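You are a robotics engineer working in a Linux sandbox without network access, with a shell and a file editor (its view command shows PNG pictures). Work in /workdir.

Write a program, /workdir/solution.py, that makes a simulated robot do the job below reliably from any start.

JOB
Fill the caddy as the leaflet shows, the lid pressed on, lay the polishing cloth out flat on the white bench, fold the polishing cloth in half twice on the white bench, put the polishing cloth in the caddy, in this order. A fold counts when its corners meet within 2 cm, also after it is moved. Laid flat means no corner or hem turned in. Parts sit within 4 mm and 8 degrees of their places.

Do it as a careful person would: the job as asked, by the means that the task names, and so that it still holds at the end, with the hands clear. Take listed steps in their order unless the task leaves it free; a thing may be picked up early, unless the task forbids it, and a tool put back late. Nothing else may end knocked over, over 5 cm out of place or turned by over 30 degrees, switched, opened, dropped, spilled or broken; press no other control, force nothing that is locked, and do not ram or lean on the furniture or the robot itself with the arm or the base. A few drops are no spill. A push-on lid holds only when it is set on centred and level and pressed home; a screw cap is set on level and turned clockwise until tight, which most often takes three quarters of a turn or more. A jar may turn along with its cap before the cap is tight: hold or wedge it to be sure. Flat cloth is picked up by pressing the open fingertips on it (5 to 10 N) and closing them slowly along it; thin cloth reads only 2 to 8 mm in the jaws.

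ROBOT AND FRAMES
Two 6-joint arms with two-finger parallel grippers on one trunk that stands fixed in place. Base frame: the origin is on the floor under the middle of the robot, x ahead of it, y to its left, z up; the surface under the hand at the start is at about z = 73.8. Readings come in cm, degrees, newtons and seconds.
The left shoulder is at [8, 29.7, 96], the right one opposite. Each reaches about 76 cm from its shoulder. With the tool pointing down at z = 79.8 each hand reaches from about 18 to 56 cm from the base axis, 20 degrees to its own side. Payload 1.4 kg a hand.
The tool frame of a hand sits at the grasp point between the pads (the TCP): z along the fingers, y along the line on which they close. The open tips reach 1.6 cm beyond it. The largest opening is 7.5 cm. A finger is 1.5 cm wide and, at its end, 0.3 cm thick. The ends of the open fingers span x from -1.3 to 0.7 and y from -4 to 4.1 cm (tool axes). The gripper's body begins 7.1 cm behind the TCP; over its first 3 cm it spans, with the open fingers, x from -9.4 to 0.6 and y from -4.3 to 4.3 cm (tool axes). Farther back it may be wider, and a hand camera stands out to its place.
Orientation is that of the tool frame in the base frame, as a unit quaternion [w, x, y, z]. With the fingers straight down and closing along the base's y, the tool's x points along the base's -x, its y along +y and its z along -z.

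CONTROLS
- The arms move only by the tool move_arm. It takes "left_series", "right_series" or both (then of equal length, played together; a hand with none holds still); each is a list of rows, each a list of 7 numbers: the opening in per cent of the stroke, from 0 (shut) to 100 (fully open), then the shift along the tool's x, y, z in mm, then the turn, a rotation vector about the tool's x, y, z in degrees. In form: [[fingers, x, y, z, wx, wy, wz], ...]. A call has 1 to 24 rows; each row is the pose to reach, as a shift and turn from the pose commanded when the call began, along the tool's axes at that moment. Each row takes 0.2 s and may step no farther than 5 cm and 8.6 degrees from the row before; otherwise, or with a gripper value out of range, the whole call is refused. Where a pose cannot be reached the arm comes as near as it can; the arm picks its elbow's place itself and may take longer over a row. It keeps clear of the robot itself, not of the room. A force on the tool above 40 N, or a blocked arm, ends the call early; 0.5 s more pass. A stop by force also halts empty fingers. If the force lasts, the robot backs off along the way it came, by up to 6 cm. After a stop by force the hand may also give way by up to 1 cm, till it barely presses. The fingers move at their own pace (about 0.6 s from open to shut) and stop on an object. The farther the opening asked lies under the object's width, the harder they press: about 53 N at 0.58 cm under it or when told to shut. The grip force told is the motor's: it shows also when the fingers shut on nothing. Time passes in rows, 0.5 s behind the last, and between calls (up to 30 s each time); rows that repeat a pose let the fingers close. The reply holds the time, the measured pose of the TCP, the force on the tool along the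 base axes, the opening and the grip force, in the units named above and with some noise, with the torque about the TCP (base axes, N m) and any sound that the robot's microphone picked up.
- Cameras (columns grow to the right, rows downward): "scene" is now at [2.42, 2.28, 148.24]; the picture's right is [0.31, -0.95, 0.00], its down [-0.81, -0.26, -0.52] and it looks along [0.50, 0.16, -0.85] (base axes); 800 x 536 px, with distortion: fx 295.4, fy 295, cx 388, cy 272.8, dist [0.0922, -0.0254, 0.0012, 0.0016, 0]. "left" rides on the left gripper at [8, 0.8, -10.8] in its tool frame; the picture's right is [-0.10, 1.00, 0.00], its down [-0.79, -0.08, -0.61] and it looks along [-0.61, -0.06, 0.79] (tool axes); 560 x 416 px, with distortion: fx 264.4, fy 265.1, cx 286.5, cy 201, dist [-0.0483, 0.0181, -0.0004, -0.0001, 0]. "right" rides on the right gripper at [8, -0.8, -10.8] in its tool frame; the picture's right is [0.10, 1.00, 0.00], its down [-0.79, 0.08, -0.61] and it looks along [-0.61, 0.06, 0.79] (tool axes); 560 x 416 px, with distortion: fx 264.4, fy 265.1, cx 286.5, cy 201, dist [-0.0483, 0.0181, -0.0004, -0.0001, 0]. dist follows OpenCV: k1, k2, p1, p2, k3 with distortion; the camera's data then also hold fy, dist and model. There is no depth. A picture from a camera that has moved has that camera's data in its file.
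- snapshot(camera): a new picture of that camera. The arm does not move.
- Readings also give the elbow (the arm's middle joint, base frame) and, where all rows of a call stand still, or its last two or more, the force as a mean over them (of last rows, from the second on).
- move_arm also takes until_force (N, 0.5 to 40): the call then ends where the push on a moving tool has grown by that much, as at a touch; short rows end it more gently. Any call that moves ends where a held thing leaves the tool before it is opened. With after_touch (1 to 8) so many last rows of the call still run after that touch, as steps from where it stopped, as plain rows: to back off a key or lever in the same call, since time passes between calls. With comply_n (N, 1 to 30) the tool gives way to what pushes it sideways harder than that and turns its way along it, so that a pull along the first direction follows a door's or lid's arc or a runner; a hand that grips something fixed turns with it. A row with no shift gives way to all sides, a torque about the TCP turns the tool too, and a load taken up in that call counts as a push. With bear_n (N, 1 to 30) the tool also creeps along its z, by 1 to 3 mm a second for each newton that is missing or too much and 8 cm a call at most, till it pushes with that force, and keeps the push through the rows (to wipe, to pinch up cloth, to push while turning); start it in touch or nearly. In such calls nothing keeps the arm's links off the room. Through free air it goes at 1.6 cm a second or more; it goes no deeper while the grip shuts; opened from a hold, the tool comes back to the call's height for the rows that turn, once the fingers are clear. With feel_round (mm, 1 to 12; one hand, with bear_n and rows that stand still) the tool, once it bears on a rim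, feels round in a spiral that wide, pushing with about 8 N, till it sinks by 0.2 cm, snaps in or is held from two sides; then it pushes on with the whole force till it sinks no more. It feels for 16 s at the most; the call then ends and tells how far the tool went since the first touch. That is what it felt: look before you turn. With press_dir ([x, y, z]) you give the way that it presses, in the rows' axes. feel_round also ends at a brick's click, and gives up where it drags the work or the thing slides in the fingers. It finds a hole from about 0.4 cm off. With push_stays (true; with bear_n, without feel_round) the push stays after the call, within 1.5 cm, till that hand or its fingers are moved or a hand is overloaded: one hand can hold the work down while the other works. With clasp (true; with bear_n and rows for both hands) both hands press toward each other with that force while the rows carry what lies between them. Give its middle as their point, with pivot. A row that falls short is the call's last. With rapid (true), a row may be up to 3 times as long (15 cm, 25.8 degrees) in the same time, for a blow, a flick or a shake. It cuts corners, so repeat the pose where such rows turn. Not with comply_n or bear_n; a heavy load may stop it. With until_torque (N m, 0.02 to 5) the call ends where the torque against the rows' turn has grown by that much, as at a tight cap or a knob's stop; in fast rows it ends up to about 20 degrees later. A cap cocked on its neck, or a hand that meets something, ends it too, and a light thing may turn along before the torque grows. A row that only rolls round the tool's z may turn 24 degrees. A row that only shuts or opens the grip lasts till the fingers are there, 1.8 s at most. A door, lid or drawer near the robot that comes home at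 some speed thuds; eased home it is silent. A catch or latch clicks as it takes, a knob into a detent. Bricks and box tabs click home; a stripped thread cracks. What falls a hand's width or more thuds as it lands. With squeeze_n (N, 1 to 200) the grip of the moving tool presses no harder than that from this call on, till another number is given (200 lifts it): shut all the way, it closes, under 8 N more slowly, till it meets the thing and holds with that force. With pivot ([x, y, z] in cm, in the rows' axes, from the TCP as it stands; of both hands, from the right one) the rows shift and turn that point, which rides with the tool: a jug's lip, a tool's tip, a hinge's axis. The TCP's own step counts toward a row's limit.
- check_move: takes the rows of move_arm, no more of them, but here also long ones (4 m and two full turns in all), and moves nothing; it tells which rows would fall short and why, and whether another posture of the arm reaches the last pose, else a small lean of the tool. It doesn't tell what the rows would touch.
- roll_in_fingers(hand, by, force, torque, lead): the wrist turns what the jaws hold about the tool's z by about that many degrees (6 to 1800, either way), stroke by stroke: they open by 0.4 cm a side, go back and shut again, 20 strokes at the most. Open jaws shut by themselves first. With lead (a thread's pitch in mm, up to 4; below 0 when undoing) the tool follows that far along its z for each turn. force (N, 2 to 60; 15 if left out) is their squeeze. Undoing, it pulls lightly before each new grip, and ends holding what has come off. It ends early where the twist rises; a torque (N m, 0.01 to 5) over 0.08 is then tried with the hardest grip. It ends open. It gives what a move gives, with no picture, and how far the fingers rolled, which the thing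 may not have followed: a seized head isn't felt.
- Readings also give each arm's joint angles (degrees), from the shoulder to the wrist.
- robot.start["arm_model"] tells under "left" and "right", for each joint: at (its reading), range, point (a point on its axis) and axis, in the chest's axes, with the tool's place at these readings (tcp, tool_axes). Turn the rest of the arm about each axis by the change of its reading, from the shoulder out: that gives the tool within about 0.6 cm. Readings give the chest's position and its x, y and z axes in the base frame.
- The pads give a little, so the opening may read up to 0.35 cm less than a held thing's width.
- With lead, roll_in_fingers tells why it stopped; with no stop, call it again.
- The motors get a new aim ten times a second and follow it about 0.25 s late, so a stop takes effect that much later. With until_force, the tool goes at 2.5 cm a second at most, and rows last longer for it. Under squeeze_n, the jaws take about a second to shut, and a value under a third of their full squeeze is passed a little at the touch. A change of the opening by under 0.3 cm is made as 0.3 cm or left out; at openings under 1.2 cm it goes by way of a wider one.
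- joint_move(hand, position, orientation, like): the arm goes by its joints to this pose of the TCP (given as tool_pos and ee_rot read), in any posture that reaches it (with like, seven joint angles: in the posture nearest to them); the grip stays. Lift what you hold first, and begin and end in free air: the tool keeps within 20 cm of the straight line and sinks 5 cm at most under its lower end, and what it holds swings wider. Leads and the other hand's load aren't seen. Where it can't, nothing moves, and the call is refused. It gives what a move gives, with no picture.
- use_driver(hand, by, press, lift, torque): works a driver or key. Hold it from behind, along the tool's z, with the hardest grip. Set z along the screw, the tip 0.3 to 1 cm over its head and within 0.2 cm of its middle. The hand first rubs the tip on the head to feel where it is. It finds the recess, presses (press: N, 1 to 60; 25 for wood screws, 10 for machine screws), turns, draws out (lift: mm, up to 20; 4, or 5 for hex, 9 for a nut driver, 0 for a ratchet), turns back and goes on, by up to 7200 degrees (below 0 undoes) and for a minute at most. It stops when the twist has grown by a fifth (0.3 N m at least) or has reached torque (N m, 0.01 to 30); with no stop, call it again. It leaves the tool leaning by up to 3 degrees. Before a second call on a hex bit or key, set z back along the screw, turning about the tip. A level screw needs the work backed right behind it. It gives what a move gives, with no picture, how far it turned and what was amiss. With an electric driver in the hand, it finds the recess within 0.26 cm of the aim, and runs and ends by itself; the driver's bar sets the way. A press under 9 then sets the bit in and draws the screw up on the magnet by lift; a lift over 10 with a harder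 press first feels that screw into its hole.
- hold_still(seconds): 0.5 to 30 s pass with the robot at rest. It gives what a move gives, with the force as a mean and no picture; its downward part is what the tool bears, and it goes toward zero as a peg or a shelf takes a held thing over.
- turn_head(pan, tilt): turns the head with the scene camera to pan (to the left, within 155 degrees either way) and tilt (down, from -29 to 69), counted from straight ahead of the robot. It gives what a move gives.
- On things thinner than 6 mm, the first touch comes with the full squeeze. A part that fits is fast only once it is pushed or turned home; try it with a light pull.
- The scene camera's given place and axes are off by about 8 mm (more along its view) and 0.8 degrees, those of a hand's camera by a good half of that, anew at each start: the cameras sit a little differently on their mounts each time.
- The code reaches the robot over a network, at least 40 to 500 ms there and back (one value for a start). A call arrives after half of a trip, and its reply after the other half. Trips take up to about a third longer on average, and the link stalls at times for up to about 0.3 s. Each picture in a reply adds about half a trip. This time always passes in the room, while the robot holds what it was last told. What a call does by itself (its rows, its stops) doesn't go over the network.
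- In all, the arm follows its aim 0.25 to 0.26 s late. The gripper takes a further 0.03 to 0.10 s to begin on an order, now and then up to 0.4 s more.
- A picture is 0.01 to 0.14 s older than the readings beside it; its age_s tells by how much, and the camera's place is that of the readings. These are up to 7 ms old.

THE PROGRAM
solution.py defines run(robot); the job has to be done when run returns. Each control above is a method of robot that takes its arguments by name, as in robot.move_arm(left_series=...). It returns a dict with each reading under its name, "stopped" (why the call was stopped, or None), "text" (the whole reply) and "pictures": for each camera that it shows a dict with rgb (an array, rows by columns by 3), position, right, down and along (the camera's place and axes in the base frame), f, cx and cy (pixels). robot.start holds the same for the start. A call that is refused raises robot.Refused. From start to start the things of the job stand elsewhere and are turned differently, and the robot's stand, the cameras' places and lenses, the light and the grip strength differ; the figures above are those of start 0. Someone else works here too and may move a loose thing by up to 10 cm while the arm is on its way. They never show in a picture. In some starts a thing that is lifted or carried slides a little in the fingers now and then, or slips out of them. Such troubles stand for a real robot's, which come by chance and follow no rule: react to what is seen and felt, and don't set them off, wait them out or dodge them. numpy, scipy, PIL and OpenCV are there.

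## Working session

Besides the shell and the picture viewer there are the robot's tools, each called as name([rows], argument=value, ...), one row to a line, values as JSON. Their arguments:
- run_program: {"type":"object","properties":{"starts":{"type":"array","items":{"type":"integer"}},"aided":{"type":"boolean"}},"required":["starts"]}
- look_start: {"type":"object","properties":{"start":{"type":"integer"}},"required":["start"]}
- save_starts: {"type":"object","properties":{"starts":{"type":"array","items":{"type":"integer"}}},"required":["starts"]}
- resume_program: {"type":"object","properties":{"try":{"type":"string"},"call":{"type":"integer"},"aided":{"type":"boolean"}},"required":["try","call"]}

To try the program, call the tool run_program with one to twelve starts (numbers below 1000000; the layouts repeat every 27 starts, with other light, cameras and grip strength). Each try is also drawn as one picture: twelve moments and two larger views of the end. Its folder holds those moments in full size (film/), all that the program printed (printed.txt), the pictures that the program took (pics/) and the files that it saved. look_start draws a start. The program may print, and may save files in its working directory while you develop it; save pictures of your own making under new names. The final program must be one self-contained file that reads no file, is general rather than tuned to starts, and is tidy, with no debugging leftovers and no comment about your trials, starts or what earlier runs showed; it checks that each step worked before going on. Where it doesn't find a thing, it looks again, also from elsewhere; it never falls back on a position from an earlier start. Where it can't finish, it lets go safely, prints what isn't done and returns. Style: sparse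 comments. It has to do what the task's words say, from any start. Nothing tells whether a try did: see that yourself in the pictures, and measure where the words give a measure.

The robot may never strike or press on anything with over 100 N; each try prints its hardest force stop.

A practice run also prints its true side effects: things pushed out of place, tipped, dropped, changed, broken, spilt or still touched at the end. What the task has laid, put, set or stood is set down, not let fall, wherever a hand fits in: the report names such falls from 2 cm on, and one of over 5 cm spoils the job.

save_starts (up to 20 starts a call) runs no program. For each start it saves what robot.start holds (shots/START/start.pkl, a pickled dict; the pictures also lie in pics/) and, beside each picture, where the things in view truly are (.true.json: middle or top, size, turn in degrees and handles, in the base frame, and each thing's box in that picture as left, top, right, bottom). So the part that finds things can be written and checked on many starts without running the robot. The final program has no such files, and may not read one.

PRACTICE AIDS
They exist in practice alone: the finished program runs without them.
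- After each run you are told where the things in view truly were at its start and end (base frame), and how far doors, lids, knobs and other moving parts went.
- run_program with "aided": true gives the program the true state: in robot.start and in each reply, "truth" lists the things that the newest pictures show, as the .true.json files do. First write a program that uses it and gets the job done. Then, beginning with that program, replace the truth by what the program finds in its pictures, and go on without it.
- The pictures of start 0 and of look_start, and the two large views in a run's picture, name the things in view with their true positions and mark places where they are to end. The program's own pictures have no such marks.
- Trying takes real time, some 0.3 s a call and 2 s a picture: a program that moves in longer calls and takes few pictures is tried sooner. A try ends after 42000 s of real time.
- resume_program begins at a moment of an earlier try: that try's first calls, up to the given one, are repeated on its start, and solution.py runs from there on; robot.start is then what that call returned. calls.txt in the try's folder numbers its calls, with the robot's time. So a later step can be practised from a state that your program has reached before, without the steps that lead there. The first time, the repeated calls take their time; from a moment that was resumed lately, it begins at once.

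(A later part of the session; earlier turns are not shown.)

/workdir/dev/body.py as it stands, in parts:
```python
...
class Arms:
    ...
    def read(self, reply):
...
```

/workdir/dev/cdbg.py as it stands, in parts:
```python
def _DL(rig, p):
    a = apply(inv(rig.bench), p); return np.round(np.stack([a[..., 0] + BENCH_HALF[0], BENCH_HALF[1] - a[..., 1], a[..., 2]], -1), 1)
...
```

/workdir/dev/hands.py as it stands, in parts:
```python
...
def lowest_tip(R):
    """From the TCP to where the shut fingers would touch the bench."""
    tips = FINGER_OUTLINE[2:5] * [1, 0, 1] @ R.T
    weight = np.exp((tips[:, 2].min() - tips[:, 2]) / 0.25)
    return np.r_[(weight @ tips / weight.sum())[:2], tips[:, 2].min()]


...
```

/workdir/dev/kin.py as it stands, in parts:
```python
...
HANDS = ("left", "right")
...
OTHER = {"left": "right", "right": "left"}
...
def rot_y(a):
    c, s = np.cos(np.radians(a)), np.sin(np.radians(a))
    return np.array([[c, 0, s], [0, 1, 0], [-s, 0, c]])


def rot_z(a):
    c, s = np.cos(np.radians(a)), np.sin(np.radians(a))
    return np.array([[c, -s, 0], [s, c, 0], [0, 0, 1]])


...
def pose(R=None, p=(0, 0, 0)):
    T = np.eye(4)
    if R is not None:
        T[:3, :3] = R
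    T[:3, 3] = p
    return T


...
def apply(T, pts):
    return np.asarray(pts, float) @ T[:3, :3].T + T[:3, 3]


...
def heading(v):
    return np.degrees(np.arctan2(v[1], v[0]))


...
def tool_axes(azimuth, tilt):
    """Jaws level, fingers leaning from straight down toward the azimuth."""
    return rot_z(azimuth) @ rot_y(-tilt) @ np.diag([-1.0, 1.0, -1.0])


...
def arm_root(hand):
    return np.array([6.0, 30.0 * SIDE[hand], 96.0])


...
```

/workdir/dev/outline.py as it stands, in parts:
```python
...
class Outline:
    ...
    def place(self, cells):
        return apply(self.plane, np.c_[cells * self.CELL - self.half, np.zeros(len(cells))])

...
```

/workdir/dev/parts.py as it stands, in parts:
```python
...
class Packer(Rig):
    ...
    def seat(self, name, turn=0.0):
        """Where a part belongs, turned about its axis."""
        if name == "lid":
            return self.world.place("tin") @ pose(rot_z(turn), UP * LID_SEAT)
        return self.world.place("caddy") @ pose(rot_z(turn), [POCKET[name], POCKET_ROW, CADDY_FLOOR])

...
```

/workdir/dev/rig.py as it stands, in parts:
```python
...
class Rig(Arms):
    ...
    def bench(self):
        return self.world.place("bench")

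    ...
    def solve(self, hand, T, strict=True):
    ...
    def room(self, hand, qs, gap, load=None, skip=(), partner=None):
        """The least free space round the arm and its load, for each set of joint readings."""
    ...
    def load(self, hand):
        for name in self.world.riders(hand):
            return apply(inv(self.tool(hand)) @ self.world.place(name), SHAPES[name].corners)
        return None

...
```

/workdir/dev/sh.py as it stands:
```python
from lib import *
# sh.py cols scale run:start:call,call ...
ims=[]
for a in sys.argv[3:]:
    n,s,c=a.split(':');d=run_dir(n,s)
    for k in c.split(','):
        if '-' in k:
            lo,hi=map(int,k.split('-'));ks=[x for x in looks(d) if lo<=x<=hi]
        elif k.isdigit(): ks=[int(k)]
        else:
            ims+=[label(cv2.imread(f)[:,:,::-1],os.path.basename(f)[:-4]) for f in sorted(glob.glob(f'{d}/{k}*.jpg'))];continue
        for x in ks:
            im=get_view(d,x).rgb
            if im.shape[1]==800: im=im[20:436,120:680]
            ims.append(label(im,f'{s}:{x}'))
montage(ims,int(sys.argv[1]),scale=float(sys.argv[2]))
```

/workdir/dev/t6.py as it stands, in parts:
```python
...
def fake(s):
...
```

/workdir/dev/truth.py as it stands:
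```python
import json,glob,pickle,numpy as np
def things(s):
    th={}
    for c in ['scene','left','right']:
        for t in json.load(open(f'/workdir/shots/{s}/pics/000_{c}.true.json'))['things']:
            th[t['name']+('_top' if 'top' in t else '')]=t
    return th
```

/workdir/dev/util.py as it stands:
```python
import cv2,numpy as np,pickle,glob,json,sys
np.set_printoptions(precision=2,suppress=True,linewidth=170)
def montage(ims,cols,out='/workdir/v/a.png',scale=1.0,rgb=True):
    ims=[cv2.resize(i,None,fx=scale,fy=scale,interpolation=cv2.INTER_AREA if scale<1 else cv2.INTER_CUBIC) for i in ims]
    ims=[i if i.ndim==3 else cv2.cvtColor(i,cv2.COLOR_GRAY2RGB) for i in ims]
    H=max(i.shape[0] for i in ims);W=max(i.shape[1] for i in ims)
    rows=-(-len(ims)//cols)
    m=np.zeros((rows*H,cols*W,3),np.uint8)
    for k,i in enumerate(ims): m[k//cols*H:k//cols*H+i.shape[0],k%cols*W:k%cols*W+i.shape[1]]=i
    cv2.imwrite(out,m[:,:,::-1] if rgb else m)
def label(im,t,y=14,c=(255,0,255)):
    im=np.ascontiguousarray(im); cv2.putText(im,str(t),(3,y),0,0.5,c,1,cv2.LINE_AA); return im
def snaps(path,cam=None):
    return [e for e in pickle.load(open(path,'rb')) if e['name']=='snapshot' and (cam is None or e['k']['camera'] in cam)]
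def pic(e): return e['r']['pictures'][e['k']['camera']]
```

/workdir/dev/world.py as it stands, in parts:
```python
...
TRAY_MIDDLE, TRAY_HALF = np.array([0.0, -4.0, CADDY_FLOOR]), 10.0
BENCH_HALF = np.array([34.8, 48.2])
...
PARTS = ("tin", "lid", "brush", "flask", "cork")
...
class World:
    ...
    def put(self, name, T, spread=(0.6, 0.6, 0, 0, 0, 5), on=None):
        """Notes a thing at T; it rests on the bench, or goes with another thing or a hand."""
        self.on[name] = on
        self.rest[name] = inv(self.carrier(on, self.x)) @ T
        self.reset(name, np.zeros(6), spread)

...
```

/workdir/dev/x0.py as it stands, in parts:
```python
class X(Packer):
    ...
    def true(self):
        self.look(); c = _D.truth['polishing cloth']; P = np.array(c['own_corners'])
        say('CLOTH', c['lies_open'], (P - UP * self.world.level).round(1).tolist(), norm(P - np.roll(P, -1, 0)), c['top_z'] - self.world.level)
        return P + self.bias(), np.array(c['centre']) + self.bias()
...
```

```bash
cd /workdir; cat dev/parts.py; cat dev/p1.py; cat dev/lib.py
```

```text
# ---------------------------------------------------------------- filling the caddy

PAD = np.array([0.0, 0.0, 0.9])
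TIPS_AT = {"tin": 2.85, "lid": 0.22, "brush": 8.3, "flask": 3.5, "cork": 2.95}
LID_SEAT = 3.5
TILTS = (-24, -12, 0, 12, 24, 34, 42, 49)
SURE = {"caddy": 0.7, "tin": 0.55, "lid": 0.62, "brush": 0.52, "flask": 0.52, "cork": 0.68, "stand": 0.68}


class Slip(Trouble):
    pass


class Grasp:
    """The tool's pose in a part's axes, and the part's width there."""

    def __init__(self, name, azimuth, tilt):
        shape, R = SHAPES[name], tool_axes(azimuth, tilt)
        self.azimuth, self.tilt = azimuth, tilt
        self.T = pose(R, np.r_[-(R @ PAD)[:2], TIPS_AT[name] + tip_drop(R)])
        self.width = 2 * (np.abs(R[:2, 1]) @ shape.half[:2] if isinstance(shape, Box) else shape.radius)
        self.opening = min(self.width + 2.0, STROKE)


class Packer(Rig):
    def find_room(self):
        """Draws the arms in, then finds the bench and the leaflet."""
        pan, tilt = self.state["head pan, tilt"]
        for _ in range(4):
            tucked = {hand: np.array([pan + 5 * SIDE[hand], -48, 100, 80, 0, 0]) for hand in HANDS}
            ways = {}
            for hand in HANDS:
                T = self.tool(hand)
                rise = self.line(hand, shifted(T, UP * max(0, 96 - T[2, 3])), 3, ease=False)
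                ways[hand] = [(q, self.grip[hand]) for q in thinned(hand, rise + list(np.linspace(rise[-1], tucked[hand], 60)))]
            if not self.follow(ways):
                break
            self.follow({hand: [(self.q[hand] - [0, 0, 0, 24, 0, 0], self.grip[hand])] for hand in HANDS})
        for hand in HANDS:
            self.sync(hand)
        for turn in (0, -12, 12, 0):
            if turn or "bench" in self.world.slot:
                self.read(self.robot.turn_head(pan=pan + turn, tilt=tilt))
            view = self.look()
            level = 74.0
            self.world.reset("bench", find_bench(view, level) + [level], [1.5, 1.5, 1.5, 1.0])
            if self.observe(view, "bench", 0.6) >= 0.6:
                break
        else:
            raise Trouble("the bench wasn't found")
        self.balance(view)
        score, T = find_leaflet(view, self.bench)
        if score > 0.35:
            self.world.put("leaflet", T)
        self.survey()

    def calibrate(self, hand):
        """Learns where a hand truly is by looking at the things that the head has seen."""
        self.park([OTHER[hand]])
        things = [self.world.place(name)[:3, 3] for name in self.world.riders(None) if name != "leaflet"]
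        middle, count = np.mean(things, 0), 0
        for aside, far in ((0, 32), (-14, 28), (10, 28), (0, 40), (-20, 40)):
            if self.peer(hand, middle + self.bench[:3, 1] * aside, far):
                view = self.look(hand)
                support = self.world.observe_all(view)
                dbg("calibrate", self, hand, support, self.world.joint_error(hand, self.q[hand]))
                if support >= 0.25:
                    count += 1
                    for name in ["bench"] + self.world.riders(None):
                        if name == "bench" or (name != "leaflet" and self.in_sight(view, name) > 0.5):
                            self.observe(view, name, 0.6)
            if count == 2:
                return

    def track(self, view, name):
        """Finds a thing on the bench afresh; forgets it if its place shows empty."""
        world = self.world
        taken = [(other, world.place(other)) for other in world.riders(None)
                 if other == "caddy" != name or (name, other) == ("stand", "cork")]
        score, T = find_thing(view, name, self.bench, taken)
        if name in PARTS and name != "lid" and score < 0.74:
            lying = find_thing(view, name, self.bench, taken, True)
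            score, T = lying if lying[0] > score + 0.08 else (score, T)
        dbg("track", self, view, name, score, T)
        if score < SURE[name]:
            if name in PARTS and name in world.on and self.in_sight(view, name) > 0.7:
                world.forget(name)
            return False
        upright = T[2, 2] > 0.9
        spin = 0.0 if upright and isinstance(SHAPES[name], Lathe) else 4.0
        same = name in world.on and world.on[name] is None
        if same:
            d = untwist(inv(world.place(name)) @ T)
            period = {"cork": 180, "stand": 90}.get(name, 360)
            same = norm(d[:3]) < 1.5 and abs(wrap(norm(d[3:]), period)) < 12
        if same:
            world.loosen(name, [0.12, 0.12, 0, 0, 0, spin / 6])
        else:
            world.put(name, T if spin else pose(p=T[:3, 3]), [1.0, 1.0, 0, 0, 0, spin])
        if self.observe(view, name) < 0.5 and same:
            world.put(name, T if spin else pose(p=T[:3, 3]), [1.0, 1.0, 0, 0, 0, spin])
            self.observe(view, name)
        return True

    def survey(self, wanted=("caddy",)):
        """Looks over the bench with the head; for what is missing, from other places too."""
        self.park()
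        view = self.look()
        self.scan(view)
        self.heap = heap_points(view, self.bench, ~self.cover(view, "bench"))
        for hand, aside in (("right", -22), ("left", 18), ("right", 0), ("left", 0), ("right", -36)):
            if all(name in self.world.on for name in wanted):
                return
            self.park([OTHER[hand]])
            if self.peer(hand, apply(self.bench, [-16, aside, 0])):
                self.scan(self.look(hand), [name for name in wanted if name not in self.world.on])
        for name in wanted:
            if name not in self.world.on:
                raise Trouble(f"the {name} wasn't found")

    def scan(self, view, names=("caddy",) + PARTS + ("stand",)):
        for name in names:
            if self.world.on.get(name) is None:
                self.track(view, name)

    def peer(self, hand, point, far=30.0):
        """Points a hand's camera at a spot."""
        qs, cost = [], []
        ahead = heading(point - arm_root(hand))
        for tilt in (-30, -15, 0, 15):
            for turn in (-50, -25, 0, 25, 50):
                R = tool_axes(ahead + turn, tilt)
                q = self.solve(hand, pose(R, point - R @ apply(self.world.mount(hand), [0, -0.25 * far, far])))
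                if q is not None:
                    qs.append(q)
                    cost.append(abs(tilt + 15) + 0.4 * abs(turn))
        cost = np.array(cost) + 1e3 * (self.room(hand, qs, STROKE) < 2) if qs else [1e3]
        return np.min(cost) < 1e3 and not self.travel(hand, qs[np.argmin(cost)], STROKE)

    # Planning

    def seat(self, name, turn=0.0):
        """Where a part belongs, turned about its axis."""
        if name == "lid":
            return self.world.place("tin") @ pose(rot_z(turn), UP * LID_SEAT)
        return self.world.place("caddy") @ pose(rot_z(turn), [POCKET[name], POCKET_ROW, CADDY_FLOOR])

    def holds(self, name, T, tilts, taking):
        """How good each (hand, tilt, azimuth) is for taking or leaving the part at T."""
        shape, found = SHAPES[name], {}
        for hand in HANDS:
            trials = {}
            for tilt in tilts:
                for azimuth in range(0, 360, 90 if isinstance(shape, Box) else 10):
                    grasp = Grasp(name, azimuth, tilt)
                    tool = T @ grasp.T
                    if abs(tool[2, 1]) > 0.1 or tool[2, 2] > -0.4:
                        continue
                    qs = [self.solve(hand, shifted(tool, UP * z)) for z in (-0.5, 4.0)]
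                    if qs[0] is not None and qs[1] is not None:
                        gap = round(grasp.opening if taking else grasp.width + 0.7, 1)
                        trials.setdefault(gap, []).append((tilt, azimuth, self.solve(hand, tool, False), qs[1]))
            for gap, entries in trials.items():
                skip = [name, OTHER[hand]] + ["tin"] * (name == "lid" and not taking)
                low, high = (self.room(hand, [e[k] for e in entries], gap, skip=skip) for k in (2, 3))
                for (tilt, azimuth, q, above), room in zip(entries, np.minimum(low, high)):
                    slack = np.min([np.minimum(v - JOINT_MIN, JOINT_MAX - v) for v in (q, above)])
                    if room > 0.25:
                        found[hand, tilt, azimuth] = (-3 * max(0, 1.5 - room) ** 2 - 0.03 * max(0, 10 - slack) ** 2
                                                      - (tilt / 45) ** 2 - (q[4] / 90) ** 2 - (q[5] / 130) ** 2)
        return found

    def transfer(self, name, takes, leaves):
        """The best way to take and leave with one grasp: (score, hand, grasp, turn at the end)."""
        period = 180 if isinstance(SHAPES[name], Box) else 1
        ends = {}
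        for (hand, tilt, azimuth), score in leaves.items():
            key = (hand, tilt, azimuth % period)
            ends[key] = max(ends.get(key, (-np.inf, 0)), (score, azimuth))
        best = (-np.inf,)
        for (hand, tilt, azimuth), score in takes.items():
            end, final = ends.get((hand, tilt, azimuth % period), (-np.inf, 0))
            if score + end > best[0]:
                best = (score + end, hand, Grasp(name, azimuth, tilt), final - azimuth)
        return best

    def free_spots(self, name, count):
        spots = plane_grid(self.bench @ pose(p=[-15, -4, 0]), (13, 28), 2.0).reshape(-1, 3)
        free = np.minimum(*(self.distance(spots + UP * z, [name]) for z in (1, 4)))
        reach = np.max([np.abs(norm(spots[:, :2] - arm_root(hand)[:2]) - 38) for hand in HANDS], 0)
        chosen = []
        for k in np.argsort(0.2 * reach - free):
            if free[k] > SHAPES[name].radius + 1.5 and all(norm(spots[k] - other) > 9 for other in chosen):
                chosen.append(spots[k])
        return chosen[:count]

    def plan(self, name):
        """The next move of a part: (hand, grasp, turn, bench pose or None for its seat)."""
        T = self.world.place(name)
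        tilts = TILTS if T[2, 2] > 0.9 else (-62, -54, -46, 54, 60, 66)
        takes = self.holds(name, T, tilts, True)
        leaves = self.holds(name, self.seat(name), TILTS, False)
        best = self.transfer(name, takes, leaves) + (None,)
        if best[0] < -5:
            for spot in self.free_spots(name, 7):
                for turn in range(0, 180, 30) if isinstance(SHAPES[name], Box) else [0]:
                    relay = pose(rot_z(turn), spot)
                    first = self.transfer(name, takes, self.holds(name, relay, tilts, False))
                    if first[0] - 2 > best[0]:
                        score = first[0] - 2 + max(self.transfer(name, self.holds(name, relay, TILTS, True), leaves)[0], -40)
                        best = max(best, (score, *first[1:], relay), key=lambda option: option[0])
        dbg("plan", self, name, best, len(takes), len(leaves))
        if not np.isfinite(best[0]) or not leaves:
            raise Trouble(f"no hand can bring the {name} to its place")
        return best[1:]

    # Handling

    def sight(self, hand, name):
        """Looks at a loose part from close by. False if it isn't where it was thought to be."""
        view = self.look(hand)
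        before = self.world.place(name)
        self.world.loosen(name, [0.15, 0.15, 0, 0, 0, 1.0 * (isinstance(SHAPES[name], Box) or before[2, 2] < 0.9)])
        for other in self.world.riders(None):
            if other in ("leaflet", name) or self.in_sight(view, other) < 0.6:
                continue
            if norm(self.world.place(other)[:3, 3] - before[:3, 3]) < 14 + SHAPES[other].radius:
                if self.observe(view, other) < 0.35:
                    self.track(view, other)
        if self.observe(view, name) < 0.5 and not self.track(view, name):
            return False
        d = untwist(inv(before) @ self.world.place(name))
        return norm(d[:3]) < 2.5 and norm(d[3:]) < 15

    def pick(self, hand, name, grasp):
        world = self.world

        def goal(over):
            T = world.place(name) @ grasp.T
            T = shifted(T, UP * max(0, world.level + 0.2 + tip_drop(T) - T[2, 3]))
            top = apply(world.place(name), SHAPES[name].corners)[:, 2].max()
            return T if over is None else shifted(T, UP * (top + over + tip_drop(T) - T[2, 3]))

        self.park([OTHER[hand]])
        if self.travel(hand, goal(3.5), grasp.opening) or not self.sight(hand, name):
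            raise Slip(f"the {name} wasn't where it had been seen")
        for _ in range(3):
            if self.glide(hand, goal(1.0)) or not self.sight(hand, name):
                raise Slip(f"the {name} has moved")
            if norm((self.tool(hand) - goal(1.0))[:2, 3]) < 0.45:
                break
        if self.room(hand, [self.solve(hand, goal(None), False)], grasp.opening, skip=[name])[0] < 0:
            raise Slip(f"something stands in the way of the {name}")
        why = self.glide(hand, goal(None), 0.8, free=False)
        for _ in range(2):
            if not why and norm((self.tool(hand) - goal(None))[:3, 3] * [1, 1, 2 if name == "lid" else 1]) > 0.25:
                why = self.glide(hand, goal(None), 0.5, free=False)
        dbg("at", self, hand, "grasp", goal(None))
        if not why:
            self.jaws(hand, 0.0, 3, squeeze_n=200)
        if why or abs(self.gap(hand) - grasp.width + 0.25) > 0.7:
            self.jaws(hand, grasp.opening)
            self.glide(hand, shifted(self.tool(hand), UP * 6))
            raise Slip(f"the {name} wasn't gripped")
        tool = self.tool(hand)
        T = world.place(name)
        middle = apply(inv(tool) @ T, UP * grasp.T[2, 3])
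        boxy = isinstance(SHAPES[name], Box)
        self.doubt[hand][1:4, 0, 0] += 0.15
        world.put(name, shifted(T, -tool[:3, 1] * middle[1]), [0.25, 0.2, 0.15, 1.5, 1.5, 4.0 if boxy else 1.5], hand)
        self.glide(hand, shifted(tool, UP * 1.6), 0.8)
        self.see_held(self.look(hand), name)

    def see_held(self, view, name):
        hand, world = view.hand, self.world
        if self.gap(hand) > 1.0:
            for doubt in ([0.04, 0.02, 0.04, 0.2, 0.5, 0.2], [0.5, 0.1, 0.5, 1.5, 8, 1.5]):
                world.loosen(name, doubt)
                if self.observe(view, name, 0.55) >= 0.55:
                    return
        raise Slip(f"the {name} has slipped")

    def see_seat(self, view, name):
        world = self.world
        for doubt in ([0.02, 0.02, 0, 0, 0, 0.1], [0.7, 0.7, 0, 0, 0, 3]):
            world.loosen("caddy", doubt)
            if self.observe(view, "caddy", 0.5) >= 0.5:
                if name == "lid":
                    self.observe(view, "tin", 0.6)
                return True
        return False

    def tool_for(self, hand, name, T):
        """The tool's pose that brings the held part to T; a round part keeps the jaws' own turn."""
        held = inv(self.tool(hand)) @ self.world.place(name)
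        return T @ inv(held)

    def align(self, hand, name, turn, height):
        """Holds the part over its seat, by eye."""
        for attempt in range(7):
            why = self.glide(hand, self.tool_for(hand, name, shifted(self.seat(name, turn), UP * height)), 0.7)
            view = self.look(hand)
            self.see_held(view, name)
            if why or not self.see_seat(view, name):
                return False
            miss = untwist(inv(shifted(self.seat(name, turn), UP * height)) @ self.world.place(name))
            dbg("align", self, name, miss)
            if norm(miss[:3]) > 2.5:
                return False
            if norm(miss[:2]) < 0.07 + 0.012 * attempt and abs(miss[2]) < 0.3 and norm(miss[3:]) < 1.5:
                break
        return True

    def bring(self, hand, name, turn, height):
        """Carries the part to just over its seat, also if the caddy has been moved meanwhile."""
        for _ in range(3):
            over = self.tool_for(hand, name, shifted(self.seat(name, turn), UP * (height + 1.8)))
            if self.solve(hand, over) is None:
                break
            self.travel(hand, over)
            view = self.look(hand)
            self.see_held(view, name)
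            if self.see_seat(view, name) and self.align(hand, name, turn, height):
                return
            self.glide(hand, shifted(self.tool(hand), UP * 4))
            if not any(self.track(self.look(camera), "caddy") for camera in (None, hand)):
                break
        raise Slip(f"the place for the {name} wasn't reached")

    def lower(self, hand, name, T):
        """Lowers the held part toward T. Gives how far above it has stayed."""
        self.glide(hand, self.tool_for(hand, name, T), 0.4, free=False)
        return self.world.place(name)[2, 3] - T[2, 3]

    def insert(self, hand, name, turn):
        depth = CADDY_TOP - CADDY_FLOOR
        for attempt in range(5):
            self.bring(hand, name, turn, depth + 0.35)
            self.lower(hand, name, shifted(self.seat(name, turn), UP * (depth - 0.7)))
            view = self.look(hand)
            self.see_held(view, name)
            self.see_seat(view, name)
            height = (inv(self.seat(name, turn)) @ self.world.place(name))[2, 3]
            dbg("align", self, name + " in", untwist(inv(self.seat(name, turn)) @ self.world.place(name)))
            if height < depth - 0.25:
                for push in (0.15, 0.6):
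                    if self.lower(hand, name, shifted(self.seat(name, turn), -UP * push)) - push < 0.2:
                        break
                return self.release(hand, name, self.seat(name, turn), "caddy")
            self.glide(hand, shifted(self.tool(hand), UP * 1.0))
        raise Slip(f"the {name} didn't go into its pocket")

    def press(self, hand, forces):
        """Pushes straight down, harder and harder, till something snaps home."""
        q, self.heard = self.q[hand], []
        for force in forces:
            order = self.pushing(hand, q, -UP * force)
            why = self.play({hand: [(between, self.grip[hand]) for between in np.linspace(self.order[hand], order, 4)[1:]]})
            dbg("say", self, hand, f"press {force}")
            if why or self.snapped() or norm((fk(hand, q) - fk(hand, self.q[hand]))[:2, 3]) > 0.8:
                break
        q = self.q[hand]
        self.play({hand: [(self.pushing(hand, q, -UP * share * force), self.grip[hand]) for share in (0.6, 0.25, 0)]})
        self.way[hand] = np.zeros(6)
        return self.snapped()

    def snapped(self):
        return any("snap" in sound or "click" in sound for sound in self.heard)

    def cap(self, hand, turn):
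        """Sets the lid on the tin and presses it home, if need be with the shut fingertips."""
        self.bring(hand, "lid", turn, SHAPES["tin"].height - LID_SEAT + 0.3)
        self.lower(hand, "lid", shifted(self.seat("lid", turn), UP * 0.2))
        home = self.press(hand, (4, 10, 16, 22, 28))
        self.release(hand, "lid", self.seat("lid", turn), "caddy")
        if not home:
            R = self.tool(hand)[:3, :3]
            tips = FINGER_OUTLINE[2:] * [1, 0, 1] @ R.T
            over = pose(R, apply(self.seat("lid"), UP * SHAPES["lid"].height) - tips[np.argmin(tips[:, 2])])
            self.jaws(hand, 0.0)
            self.glide(hand, shifted(over, UP * 1.5))
            self.glide(hand, over, 0.5, free=False)
            home = self.press(hand, (8, 16, 24, 32))
            self.glide(hand, shifted(over, UP * 3.5))
            self.jaws(hand, STROKE)
        return home

    def release(self, hand, name, T, on=None):
        boxy = isinstance(SHAPES[name], Box)
        self.jaws(hand, min(self.gap(hand) + 1.0, STROKE), 3)
        self.world.put(name, T, [0.1, 0.1, 0.05, 0.5, 0.5, 2.0 * boxy] if on else [0.4, 0.4, 0, 0, 0, 3.0 * boxy], on)
        self.doubt[hand][1:4, 0, 0] += 0.15
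        tool = self.tool(hand)
        top = apply(T, SHAPES[name].corners)[:, 2].max()
        self.glide(hand, shifted(tool, UP * (top + 2.5 + tip_drop(tool) - tool[2, 3])), 1.0)

    def set_down(self, hand, name, T):
        self.travel(hand, self.tool_for(hand, name, shifted(T, UP * 2.0)))
        self.see_held(self.look(hand), name)
        self.lower(hand, name, shifted(T, UP * 0.7))
        for push in np.arange(0.1, 1.6, 0.35):
            if self.lower(hand, name, shifted(T, -UP * push)) > 0.3:
                break
        self.release(hand, name, T)

    def seated(self, hand, name):
        """Whether the part is seen to sit in its place."""
        view = self.look(hand)
        self.see_seat(view, None)
        self.world.loosen(name, [0.1, 0.1, 0.25, 2, 2, 0])
        support = self.observe(view, name)
        miss = inv(self.seat(name)) @ self.world.place(name)
        dbg("align", self, name + " seated", untwist(miss))
        return support > 0.45 and norm(miss[:3, 3]) < 0.4 and miss[2, 2] > np.cos(np.radians(8))

    def unload(self, hand):
        """After a mishap: puts down what the hand may still hold."""
        for name in self.world.riders(hand):
            if self.gap(hand) > 1.0:
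                tool, here = self.tool(hand), self.world.place(name)
                drop = here[2, 3] - apply(here, SHAPES[name].corners)[:, 2].min()
                spots = sorted(self.free_spots(name, 12), key=lambda spot: norm(spot - here[:3, 3]))
                for spot in spots:
                    turn = rot_z(heading(spot - arm_root(hand)) - heading(tool[:3, 3] - arm_root(hand)))
                    T = pose(turn @ here[:3, :3], spot + UP * drop)
                    q = self.solve(hand, self.tool_for(hand, name, T))
                    if q is not None and self.room(hand, [q], self.gap(hand) + 1)[0] > 0.3:
                        self.travel(hand, self.tool_for(hand, name, shifted(T, UP * 3)))
                        for push in np.arange(-2.0, 1.6, 0.5):
                            if self.lower(hand, name, shifted(T, -UP * push)) > 0.4:
                                break
                        break
                self.release(hand, name, self.world.place(name))
            self.world.forget(name)

    def fit(self, name):
        """Brings one part to its place and sees that it sits there."""
        for _ in range(9):
            if name not in self.world.on:
                self.survey(("caddy", name))
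            hand, grasp, turn, relay = self.plan(name)
            try:
                self.pick(hand, name, grasp)
                if relay is not None:
                    self.set_down(hand, name, relay @ pose(rot_z(turn)))
                    continue
                if name == "lid":
                    self.cap(hand, turn)
                else:
                    self.insert(hand, name, turn)
                if self.seated(hand, name):
                    return
                self.world.forget(name)
            except Slip as slip:
                dbg("slip", self, slip)
                self.unload(hand)
                self.survey(("caddy", name))
        raise Trouble(f"the {name} isn't in its place")


def run(robot):
    rig = Packer(robot)
    rig.find_room()
    for hand in HANDS:
        rig.calibrate(hand)
    for name in PARTS:
        rig.fit(name)
        dbg("stage", rig, name)
    rig.park()
    rig.look()
    dbg("stage", rig, "filled")
import sys,time,os; sys.path.insert(0,'/workdir/dev')
from util import *
from truth import things
MODS=[m for m in ('kin','view','shapes','body','world','find','rig','parts','outline','hands','cloth','job') if os.path.exists(f'/workdir/dev/{m}.py')]
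def dbg(*a,**k): pass
for m in MODS: exec(compile(open(f'/workdir/dev/{m}.py').read(),f'/workdir/dev/{m}.py','exec'))
NAMES={'tin':'beeswax tin','lid':'tin lid','brush':'round wax brush','flask':'small oil flask','cork':'cork block','stand':'brush stand','caddy':'caddy'}
def joints(st,h):
    a=st[h+'_joint angles'];s=SIDE[h]
    return np.array([-s*a[0],a[1],a[3],a[4],s*(a[5]-90),-s*a[6]])
def mask_robot(v,st):
    B=inv(v.T);m=v.hull(apply(B,SHELF.corners+SHELF_AT),3)
    for h in HANDS:
        q=joints(st,h)
        for a,b,r in limbs(h,q): m|=v.hull(apply(B,np.vstack([a+BALL*(r+.7),b+BALL*(r+.7)])),3)
        for P in gripper_parts(7.5): m|=v.hull(apply(B@fk(h,q),P),5)
    v.clear=~m
def draw(v,shape,T,im,c=(255,0,255)):
    _,px,_=edge_pixels(v,shape,T)
    for p in np.round(px).astype(int): im[p[1],p[0]]=c
def run_dir(n,s): return glob.glob(f'/workdir/runs/{int(n):03d}_start{s}*')[0]
_R={}
def replies(d):
    if d not in _R: _R[d]=pickle.load(open(d+'/replies.pkl','rb'))
    return _R[d]
def looks(d): return [k for k,r in enumerate(replies(d)) if r[0]=='snapshot']
def get_view(d,n):
    name,k,r=replies(d)[n];cam=k['camera'];p=dict(r['pictures'][cam])
    F=[f for f in sorted(glob.glob(d+'/pics/*.png'),key=lambda f:int(os.path.basename(f).split('_')[0])) if not os.path.basename(f).startswith('000')]
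    L=looks(d);p['rgb']=cv2.imread(F[L.index(n)-len(L)])[:,:,::-1].copy()
    v=View(p);v.hand=None if cam=='scene' else cam;i=v.info=r.get('view');v.n=n
    if i:
        v.T=i['T'];v.white=i['white'];v.clear=np.unpackbits(i['clear'])[:v.height*v.width].reshape(v.height,v.width)>0
    t=r.get('truth');v.truth={x['name']+('_top' if 'top' in x else ''):x for x in ((t['things'] if isinstance(t,dict) else t) if t else [])}
    return v
```

```bash
cd /workdir; cat dev/kin.py; ls runs | tail -20; python - <<'E'
import json,glob
f=glob.glob('shots/7/pics/*scene*.true.json')[0]
d=json.load(open(f))
for x in (d['things'] if isinstance(d,dict) else d):
    if 'cloth' in x['name'] or 'caddy' in x['name']: print(x)
E
```

```text
import itertools
from types import SimpleNamespace

import numpy as np
import cv2
from scipy import interpolate, ndimage, optimize, spatial
from scipy.spatial.transform import Rotation

HANDS = ("left", "right")
SIDE = {"left": 1.0, "right": -1.0}
OTHER = {"left": "right", "right": "left"}
UP = np.array([0.0, 0.0, 1.0])


# ---------------------------------------------------------------- geometry

def unit(v):
    v = np.asarray(v, float)
    return v / np.maximum(np.linalg.norm(v, axis=-1, keepdims=True), 1e-9)


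def norm(v):
    return np.linalg.norm(v, axis=-1)


def rot_x(a):
    c, s = np.cos(np.radians(a)), np.sin(np.radians(a))
    return np.array([[1, 0, 0], [0, c, -s], [0, s, c]])


def rot_y(a):
    c, s = np.cos(np.radians(a)), np.sin(np.radians(a))
    return np.array([[c, 0, s], [0, 1, 0], [-s, 0, c]])


def rot_z(a):
    c, s = np.cos(np.radians(a)), np.sin(np.radians(a))
    return np.array([[c, -s, 0], [s, c, 0], [0, 0, 1]])


def rot_vec(v):
    return cv2.Rodrigues(np.radians(np.asarray(v, float)))[0]


def turn_of(R):
    return np.degrees(Rotation.from_matrix(R).as_rotvec())


def pose(R=None, p=(0, 0, 0)):
    T = np.eye(4)
    if R is not None:
        T[:3, :3] = R
    T[:3, 3] = p
    return T


def inv(T):
    return pose(T[:3, :3].T, -T[:3, :3].T @ T[:3, 3])


def apply(T, pts):
    return np.asarray(pts, float) @ T[:3, :3].T + T[:3, 3]


def shifted(T, d):
    return pose(T[:3, :3], T[:3, 3] + d)


def twist(v):
    return pose(rot_vec(v[3:]), v[:3])


def untwist(T):
    return np.r_[T[:3, 3], turn_of(T[:3, :3])]


def blend(A, B, t):
    return A @ twist(t * untwist(inv(A) @ B))


def wrap(a, period=360.0):
    return (a + period / 2) % period - period / 2


def heading(v):
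    return np.degrees(np.arctan2(v[1], v[0]))


def toward(a):
    return np.array([np.cos(np.radians(a)), np.sin(np.radians(a)), 0.0])


def tool_axes(azimuth, tilt):
    """Jaws level, fingers leaning from straight down toward the azimuth."""
    return rot_z(azimuth) @ rot_y(-tilt) @ np.diag([-1.0, 1.0, -1.0])


# ---------------------------------------------------------------- arm model

SHOULDER_OUT, UPPER_ARM, WRIST_LINK = 2.0, 26.4, 7.4
FOREARM = np.array([24.5, 0.0, 6.0])
WRIST_TO_TCP = np.array([4.4, 0.0, 16.63])
TOOL_AT_ZERO = np.array([[0.0, 0, 1], [0, 1, 0], [-1, 0, 0]])
JOINT_MIN = np.array([-145.0, -52, 16, -87, -86, -116])
JOINT_MAX = np.array([145.0, 116, 172, 87, 86, 116])


def arm_root(hand):
    return np.array([6.0, 30.0 * SIDE[hand], 96.0])


def chain(hand, q):
    """Tool pose and the points shoulder, elbow, forearm's end, wrist."""
    R = rot_z(q[0])
    shoulder = arm_root(hand) + R[:, 0] * SHOULDER_OUT
    R = R @ rot_y(q[1])
    elbow = shoulder + R[:, 2] * UPPER_ARM
    R = R @ rot_y(q[2] - 90)
    fore = elbow + R @ FOREARM
    R = R @ rot_y(q[3])
    wrist = fore + R[:, 0] * WRIST_LINK
    R = R @ rot_z(q[4]) @ rot_x(q[5]) @ TOOL_AT_ZERO
    return pose(R, wrist + R @ WRIST_TO_TCP), np.array([shoulder, elbow, fore, wrist])


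def fk(hand, q):
    return chain(hand, q)[0]


def ik(hand, T, strict=True):
    R = T[:3, :3]
    w = T[:3, 3] - R @ WRIST_TO_TCP - arm_root(hand)
    q1 = heading(w)
    M = rot_z(-q1) @ R @ TOOL_AT_ZERO.T
    q5 = np.degrees(np.arcsin(np.clip(M[1, 0], -1, 1)))
    pitch = np.degrees(np.arctan2(-M[2, 0], M[0, 0]))
    q6 = np.degrees(np.arctan2(-M[1, 2], M[1, 1]))
    out = np.hypot(w[0], w[1]) - SHOULDER_OUT - WRIST_LINK * np.cos(np.radians(pitch))
    up = w[2] + WRIST_LINK * np.sin(np.radians(pitch))
    a, b = UPPER_ARM, norm(FOREARM)
    c = (out * out + up * up - a * a - b * b) / (2 * a * b)
    if strict and abs(c) > 1:
        return None
    bend = np.arccos(np.clip(c, -1, 1))
    q2 = np.degrees(np.arctan2(out, up) - np.arctan2(b * np.sin(bend), a + b * np.cos(bend)))
    q3 = np.degrees(bend + np.arctan2(FOREARM[2], FOREARM[0]))
    q = np.array([q1, q2, q3, wrap(pitch + 90 - q2 - q3), q5, q6])
    if strict and ((q < JOINT_MIN) | (q > JOINT_MAX)).any():
        return None
    return q


def jacobian(hand, q):
    """Shift (cm) and turn (degrees) of the tool in base axes for each degree of a joint."""
    T, (shoulder, elbow, fore, wrist) = chain(hand, q)
    plane = rot_z(q[0])
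    axes = np.array([UP, plane[:, 1], plane[:, 1], plane[:, 1],
                     (plane @ rot_y(q[1] + q[2] + q[3] - 90))[:, 2], T[:3, 2]])
    at = np.array([arm_root(hand), shoulder, elbow, fore, wrist, wrist])
    return np.vstack([np.radians(np.cross(axes, T[:3, 3] - at)).T, axes.T])
014_start3
015_start6
016_start6
017_start6
018_start6
019_start6
020_start6
021_start6
022_start6
023_start6
024_start6
025_start6
026_start6
027_start6
028_start7
029_start7
030_start7
031_start7
032_start7
033_start7
{'name': 'caddy', 'centre': [53.3, -23.3, 76.4], 'size': [21.4, 29.4, 3.0], 'yaw': -96.0, 'tilt': 0, 'foot_top_z': [74.9, 77.9], 'box': [443, 234, 534, 309]}
{'name': 'polishing cloth', 'centre': [39.6, 37.1, 77.3], 'corners': [[49.7, 40.9, 75.9], [27.4, 38.8, 75.4], [27.8, 36.1, 75.1], [46.8, 32.6, 76.2]], 'top_z': 84.2, 'own_corners': [[42.9, 33.4, 75.0], [48.8, 41.9, 75.8], [41.4, 41.6, 79.3], [27.8, 36.1, 75.1]], 'lies_open': 0.2, 'box': [228, 250, 282, 328]}
{'name': 'caddy', 'top': [49.3, -22.9, 75.5], 'size': [19.6, 19.6], 'yaw': -96.0}
```

```bash
cd /workdir; ls runs/032_start7 | head -40; ls runs/027_start6 | head -30; python dev/sh.py 3 0.9 32:7:p
```

```text
c003_top.jpg
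c040_top.jpg
c044_top.jpg
c048_top.jpg
calls.txt
film
film.png
k006.jpg
k016.jpg
k042.jpg
k046.jpg
log.txt
p024.jpg
p025.jpg
p028.jpg
p029.jpg
p032.jpg
p033.jpg
p035.jpg
p036.jpg
pics
printed.txt
replies.pkl
solution.py
state_s3.pkl
state_s40.pkl
state_s44.pkl
state_s48.pkl
c023_fold2.jpg
c035_hang.jpg
c043_end.jpg
calls.txt
film
film.png
log.txt
pics
printed.txt
replies.pkl
solution.py
state_fold2.pkl
```

View /workdir/v/a.png

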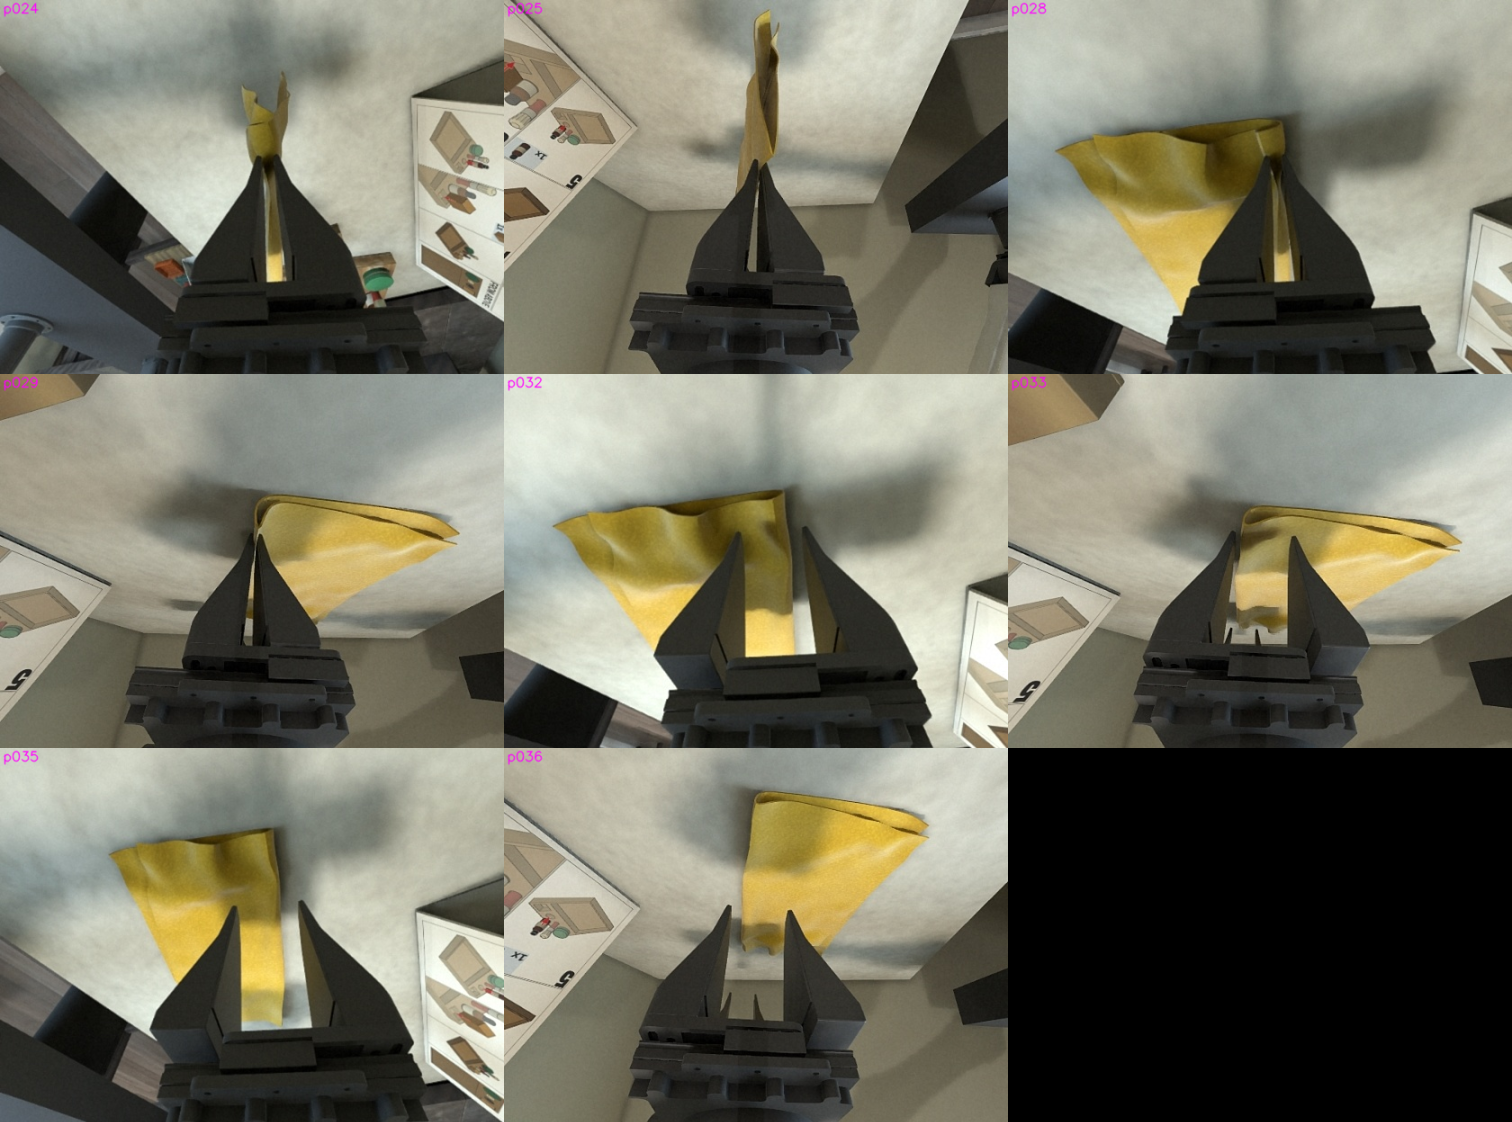

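```bash
cd /workdir; cat dev/t10.py; cat dev/t6.py | head -30
```

```text
from t6 import *
import lib
np.set_printoptions(precision=1,suppress=True)
exec(open('cdbg.py').read())
class Sq:
    def __init__(s,m,ax,sz): s.b=(m,np.array(ax),np.array(sz,float))
    def box(s): return s.b
class Done(Exception): pass
def dbg(k,r,*a):
    global out
    if k=='lay': out+=' lay %.1f'%a[0]+(' run%d'%norm((a[1]['left'][0]-a[1]['left'][-1])[:2]) if a[1] else '');raise Done
    if k=='stowplan': out+=' | stow %.1f %s'%(a[0],_ways(r,a[2]) if V else '');raise Done
    if k=='foldplan': costs.append(a[2])
lib.dbg=dbg
V=sys.argv[1]=='v'
for s in map(int,sys.argv[2:]):
    r=fake(s);r.__class__=Folder;r.heap=r.heap[:0];t=time.time()
    if 'caddy' not in r.world.on: print(s,'no caddy');continue
    for n in PARTS: r.world.put(n,r.seat(n),on='caddy')
    S=r.site=r.find_site();out='%d L%s R%s site %s %d'%(s,*[_DL(r,arm_root(h))[:2].astype(int) for h in HANDS],_DL(r,S[:3,3])[:2],round(heading((inv(r.bench)@S)[:3,0])))
    for sense in (1,-1):
        r.stance={h:np.r_[apply(S,[0,13*SIDE[h],37]),heading(S[:3,0])+45*SIDE[h]*sense,0] for h in HANDS}
        try: r.lay({h:90+90*sense for h in HANDS},sense)
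        except Done: pass
    try:
        m,ax,sz=S[:3,3],S[:3,:2].T,np.array([29.7,29.7]);sides=[]
        for k in range(2):
            costs=[];way,holds,ways=r.plan_fold(Sq(m,ax,sz),sides);out+=' | fold %.1f %s'%(min(costs),_ways(r,ways) if V else [r.reach(h,w[-1])[1] for h,w in ways.items()])
            m=m+way*7.4;sz=np.where(np.abs(ax@way)>.7,14.8,sz);sides.append(way)
        r.stow(Sq(m,ax,sz),sides)
    except Done: pass
    except Slip as e: out+=' '+str(e)
    print(out,'%.0fs'%(time.time()-t))
from lib import *
def fake(s):
    d=pickle.load(open(f'/workdir/shots/{s}/start.pkl','rb'));th=things(s)
    class R: start=d
    r=Packer.__new__(Packer);Arms.__init__(r,R);r.world=w=World({});w.q=r.q;tb=th['white bench_top']
    w.reset('bench',[*tb['top'][:2],tb['yaw']+90,tb['top'][2]],[.1]*4)
    for n,N in NAMES.items():
        if N in th: w.put(n,pose(rot_z(th[N]['yaw']*(n in('caddy','cork','stand'))),[*th[N]['centre'][:2],w.level]))
    if 'stand' not in w.on: w.put('stand',r.bench@pose(p=[-7,-13,0]))
    w.put('leaflet',r.bench@pose(p=[10,-7,0]))
    c=np.array(th['polishing cloth']['centre']) if 'polishing cloth' in th else None
    r.heap=np.zeros((0,3)) if c is None else c+np.random.default_rng(0).uniform(-1,1,(40,3))*[7,4,0]
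    return r
if __name__=='__main__':
  def dbg(k,*a):
    global out
    if k=='plan':
        b=a[2];out+=' | %s %.1f'%(a[1],b[0])+(' %s t%d%s'%(b[1][0],b[2].tilt,' RELAY' if b[4] is not None else '') if len(b)>2 else ' (%d,%d)'%a[3:5])
  import lib;lib.dbg=dbg
  for s in map(int,sys.argv[1:]):
    r=fake(s);out='';t=time.time()
    if 'caddy' not in r.world.on: print(s,'no caddy');continue
    for n in PARTS:
        if n in r.world.on:
            try: r.plan(n)
            except Trouble as e: pass
        r.world.put(n,r.seat(n),on='caddy')
    print(s,out,'%.0fs'%(time.time()-t))
```

```bash
cd /workdir/dev; cat > t11.py <<'E'
from t6 import *
exec(open('cdbg.py').read())
np.set_printoptions(precision=0,suppress=True)
for s in range(27):
    r=fake(s)
    print(s,*['%s%s'%(h[0],_DL(r,arm_root(h))[:3 if h=='left' else 2].round().astype(int)) for h in HANDS],*['%s%s'%(n[:2],_DL(r,r.world.place(n)[:3,3])[:2].round().astype(int)) for n in ('stand','caddy') if n in r.world.on], 'tray',_DL(r,apply(r.world.place('caddy'),TRAY_MIDDLE))[:2].round().astype(int) if 'caddy' in r.world.on else '')
r=fake(7);r.heap=r.heap[:0]
for n in PARTS: r.world.put(n,r.seat(n),on='caddy')
def P(d,l,z): return apply(r.bench,[d-BENCH_HALF[0],BENCH_HALF[1]-l,z])
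def ok(h,p,point,bank,tilts):
    for sg in (1,-1):
        for tilt in tilts:
            R=rot_z(heading(r.bench[:3,0])+point)@rot_y(-bank)@tool_axes(90*sg,tilt)
            q=r.solve(h,pose(R,p-lowest_tip(R)))
            if q is not None and r.room(h,[q],1.5,skip=[OTHER[h],'stand'])[0]>0.2: return True
for h,point in (('left',0),('right',0),('left',-90),('right',90),('left',90),('right',-90)):
    print(h,point)
    for d in (26,22,18,14,10,6):
        row=''
        for l in range(15,70,6):
            b=[k for k in range(0,61,10) if ok(h,P(d,l,1),point,k,(-24,-12,0,12,24,35,46))]
            row+=' %5s'%('%d-%d'%(min(b),max(b)) if b else '.')
        print('%2d'%d,row)
E
python t11.py
```

```text
0 l[-14  30  22] r[-23  89] st[28 61] ca[19 78] tray [15 78]
1 l[-21  20  21] r[-26  79] st[34 58] ca[26 79] tray [30 80]
2 l[-36  22  22] r[-4 72] st[28 61] ca[25 80] tray [29 80]
3 l[-23  22  23] r[-17  82] st[28 61] ca[16 78] tray [12 78]
4 l[-21  20  23] r[-16  80] st[28 61] ca[22 80] tray [18 80]
5 l[-20  22  23] r[-13  81] st[28 61] ca[23 81] tray [27 81]
6 l[-25  18  21] r[-12  77] st[28 61] ca[24 78] tray [20 79]
7 l[-17  21  21] r[-25  80] st[28 61] ca[22 80] tray [19 79]
8 l[-18  15  23] r[-20  75] st[28 61] ca[17 82] tray [21 82]
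9 l[-29  16  22] r[-19  75] st[28 61] ca[27 83] tray [23 83]
10 l[-26  18  21] r[-11  76] st[28 61] ca[21 80] tray [17 81]
11 l[-26  20  22] r[-14  79] st[28 61] ca[22 80] tray [18 80]
12 l[-22  21  21] r[-29  81] st[28 61] ca[20 80] tray [16 80]
13 l[-12  23  22] r[-22  82] st[28 61] ca[20 80] tray [16 80]
14 l[-24  21  22] r[-20  80] st[28 61] ca[24 83] tray [20 83]
15 l[-17  16  21] r[-18  76] st[28 61] ca[18 79] tray [14 79]
16 l[-11  20  21] r[-25  78] st[28 61] ca[24 80] tray [28 81]
17 l[-37  27  22] r[-31  87] st[28 61] ca[26 79] tray [22 80]
18 l[-46  22  21] r[-11  70] st[28 61] ca[24 81] tray [20 80]
19 l[-19  16  23] r[-13  76] st[28 61] ca[26 80] tray [22 81]
20 l[-22  18  21] r[-23  78] st[28 61] ca[25 79] tray [21 78]
21 l[-17  18  23] r[-20  78] st[28 61] ca[23 80] tray [27 81]
22 l[-23  16  21] r[-14  75] st[28 61] ca[18 79] tray [14 80]
23 l[-8 16 22] r[-15  76] st[28 61] ca[19 81] tray [15 82]
24 l[-15  21  22] r[-17  81] st[28 61] ca[27 79] tray [23 78]
25 l[-16  28  22] r[-31  86] st[28 61] ca[22 78] tray [18 79]
26 l[-52  25  21] r[-4 61] st[28 61] ca[19 80] tray [15 81]
left 0
26   0-60  0-60  0-60  0-60  0-60  0-60  0-60  0-60  0-60   0-0
22   0-60  0-60  0-60  0-60  0-60  0-60  0-60  0-60  0-60     .
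18   0-50  0-50  0-60  0-60  0-60  0-60  0-60  0-60  0-60     .
14   0-40  0-50  0-50  0-60  0-60  0-60  0-60  0-60  0-60 10-20
10   0-30  0-40  0-50  0-50  0-50  0-60  0-60  0-60  0-60     .
 6   0-20  0-30  0-30  0-40  0-40  0-50  0-50  0-50  0-50  0-50
right 0
26      .     . 50-60 30-60 10-60 10-60  0-60  0-60  0-60  0-20
22      .     . 30-60 10-60  0-60  0-60  0-60  0-60  0-60     .
18      . 40-50 20-60  0-60  0-60  0-60  0-60  0-60  0-60     .
14      . 30-50 10-50  0-50  0-60  0-60  0-60  0-60  0-60  0-30
10      . 20-40  0-40  0-40  0-40  0-50  0-50  0-50  0-50     .
 6      . 10-30  0-30  0-30  0-30  0-30  0-40  0-40  0-40  0-50
left -90
26   0-30  0-50  0-60  0-60  0-60  0-60  0-60  0-60  0-60 50-60
22   0-30  0-50  0-60  0-60  0-60  0-60  0-60  0-60  0-60     .
18   0-30  0-50  0-60  0-60  0-60  0-60  0-60  0-60  0-60     .
14   0-30  0-50  0-60  0-60  0-60  0-60  0-60  0-60  0-60     .
10   0-30  0-50  0-60  0-60  0-60  0-60  0-60  0-60  0-60     .
 6   0-20  0-50  0-60  0-60  0-60  0-60  0-60  0-60  0-60  0-60
right 90
26      .     . 50-60 30-60 10-60  0-60  0-60  0-60  0-40     .
22      .     . 30-60 10-60  0-60  0-60  0-60  0-50  0-50     .
18      . 40-60 20-60 10-60  0-60  0-60  0-60  0-60  0-40     .
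14      . 40-60 20-60  0-60  0-60  0-60  0-60  0-60  0-30 30-60
10  50-60 30-60 10-60  0-60  0-60  0-60  0-60  0-60  0-50     .
 6  50-60 30-60 10-60  0-60  0-60  0-60  0-60  0-60  0-60  0-50
left 90
26   0-60  0-60  0-60  0-60  0-60  0-50  0-50  0-30  0-10     .
22   0-60  0-60  0-60  0-60  0-60  0-50  0-50  0-30  0-10     .
18   0-60  0-60  0-60  0-60  0-60  0-50  0-50  0-30  0-20     .
14   0-60  0-60  0-60  0-60  0-60  0-50  0-50  0-40  0-20     .
10   0-60  0-60  0-60  0-60  0-60  0-50  0-50  0-40  0-20     .
 6   0-60  0-60  0-60  0-60  0-60  0-50  0-50  0-40  0-20  0-10
right -90
26      .     .     .     .     .  0-10  0-30  0-50  0-50 50-60
22      .     .     .     .   0-0  0-20  0-40  0-50  0-60     .
18      .     .     .     .  0-10  0-30  0-50  0-50  0-60     .
14      .     .     .   0-0  0-20  0-30  0-50  0-50  0-60     .
10      .     .     .   0-0  0-20  0-40  0-50  0-60  0-60     .
 6      .     .     .   0-0  0-20  0-30  0-40  0-60  0-60  0-60
```

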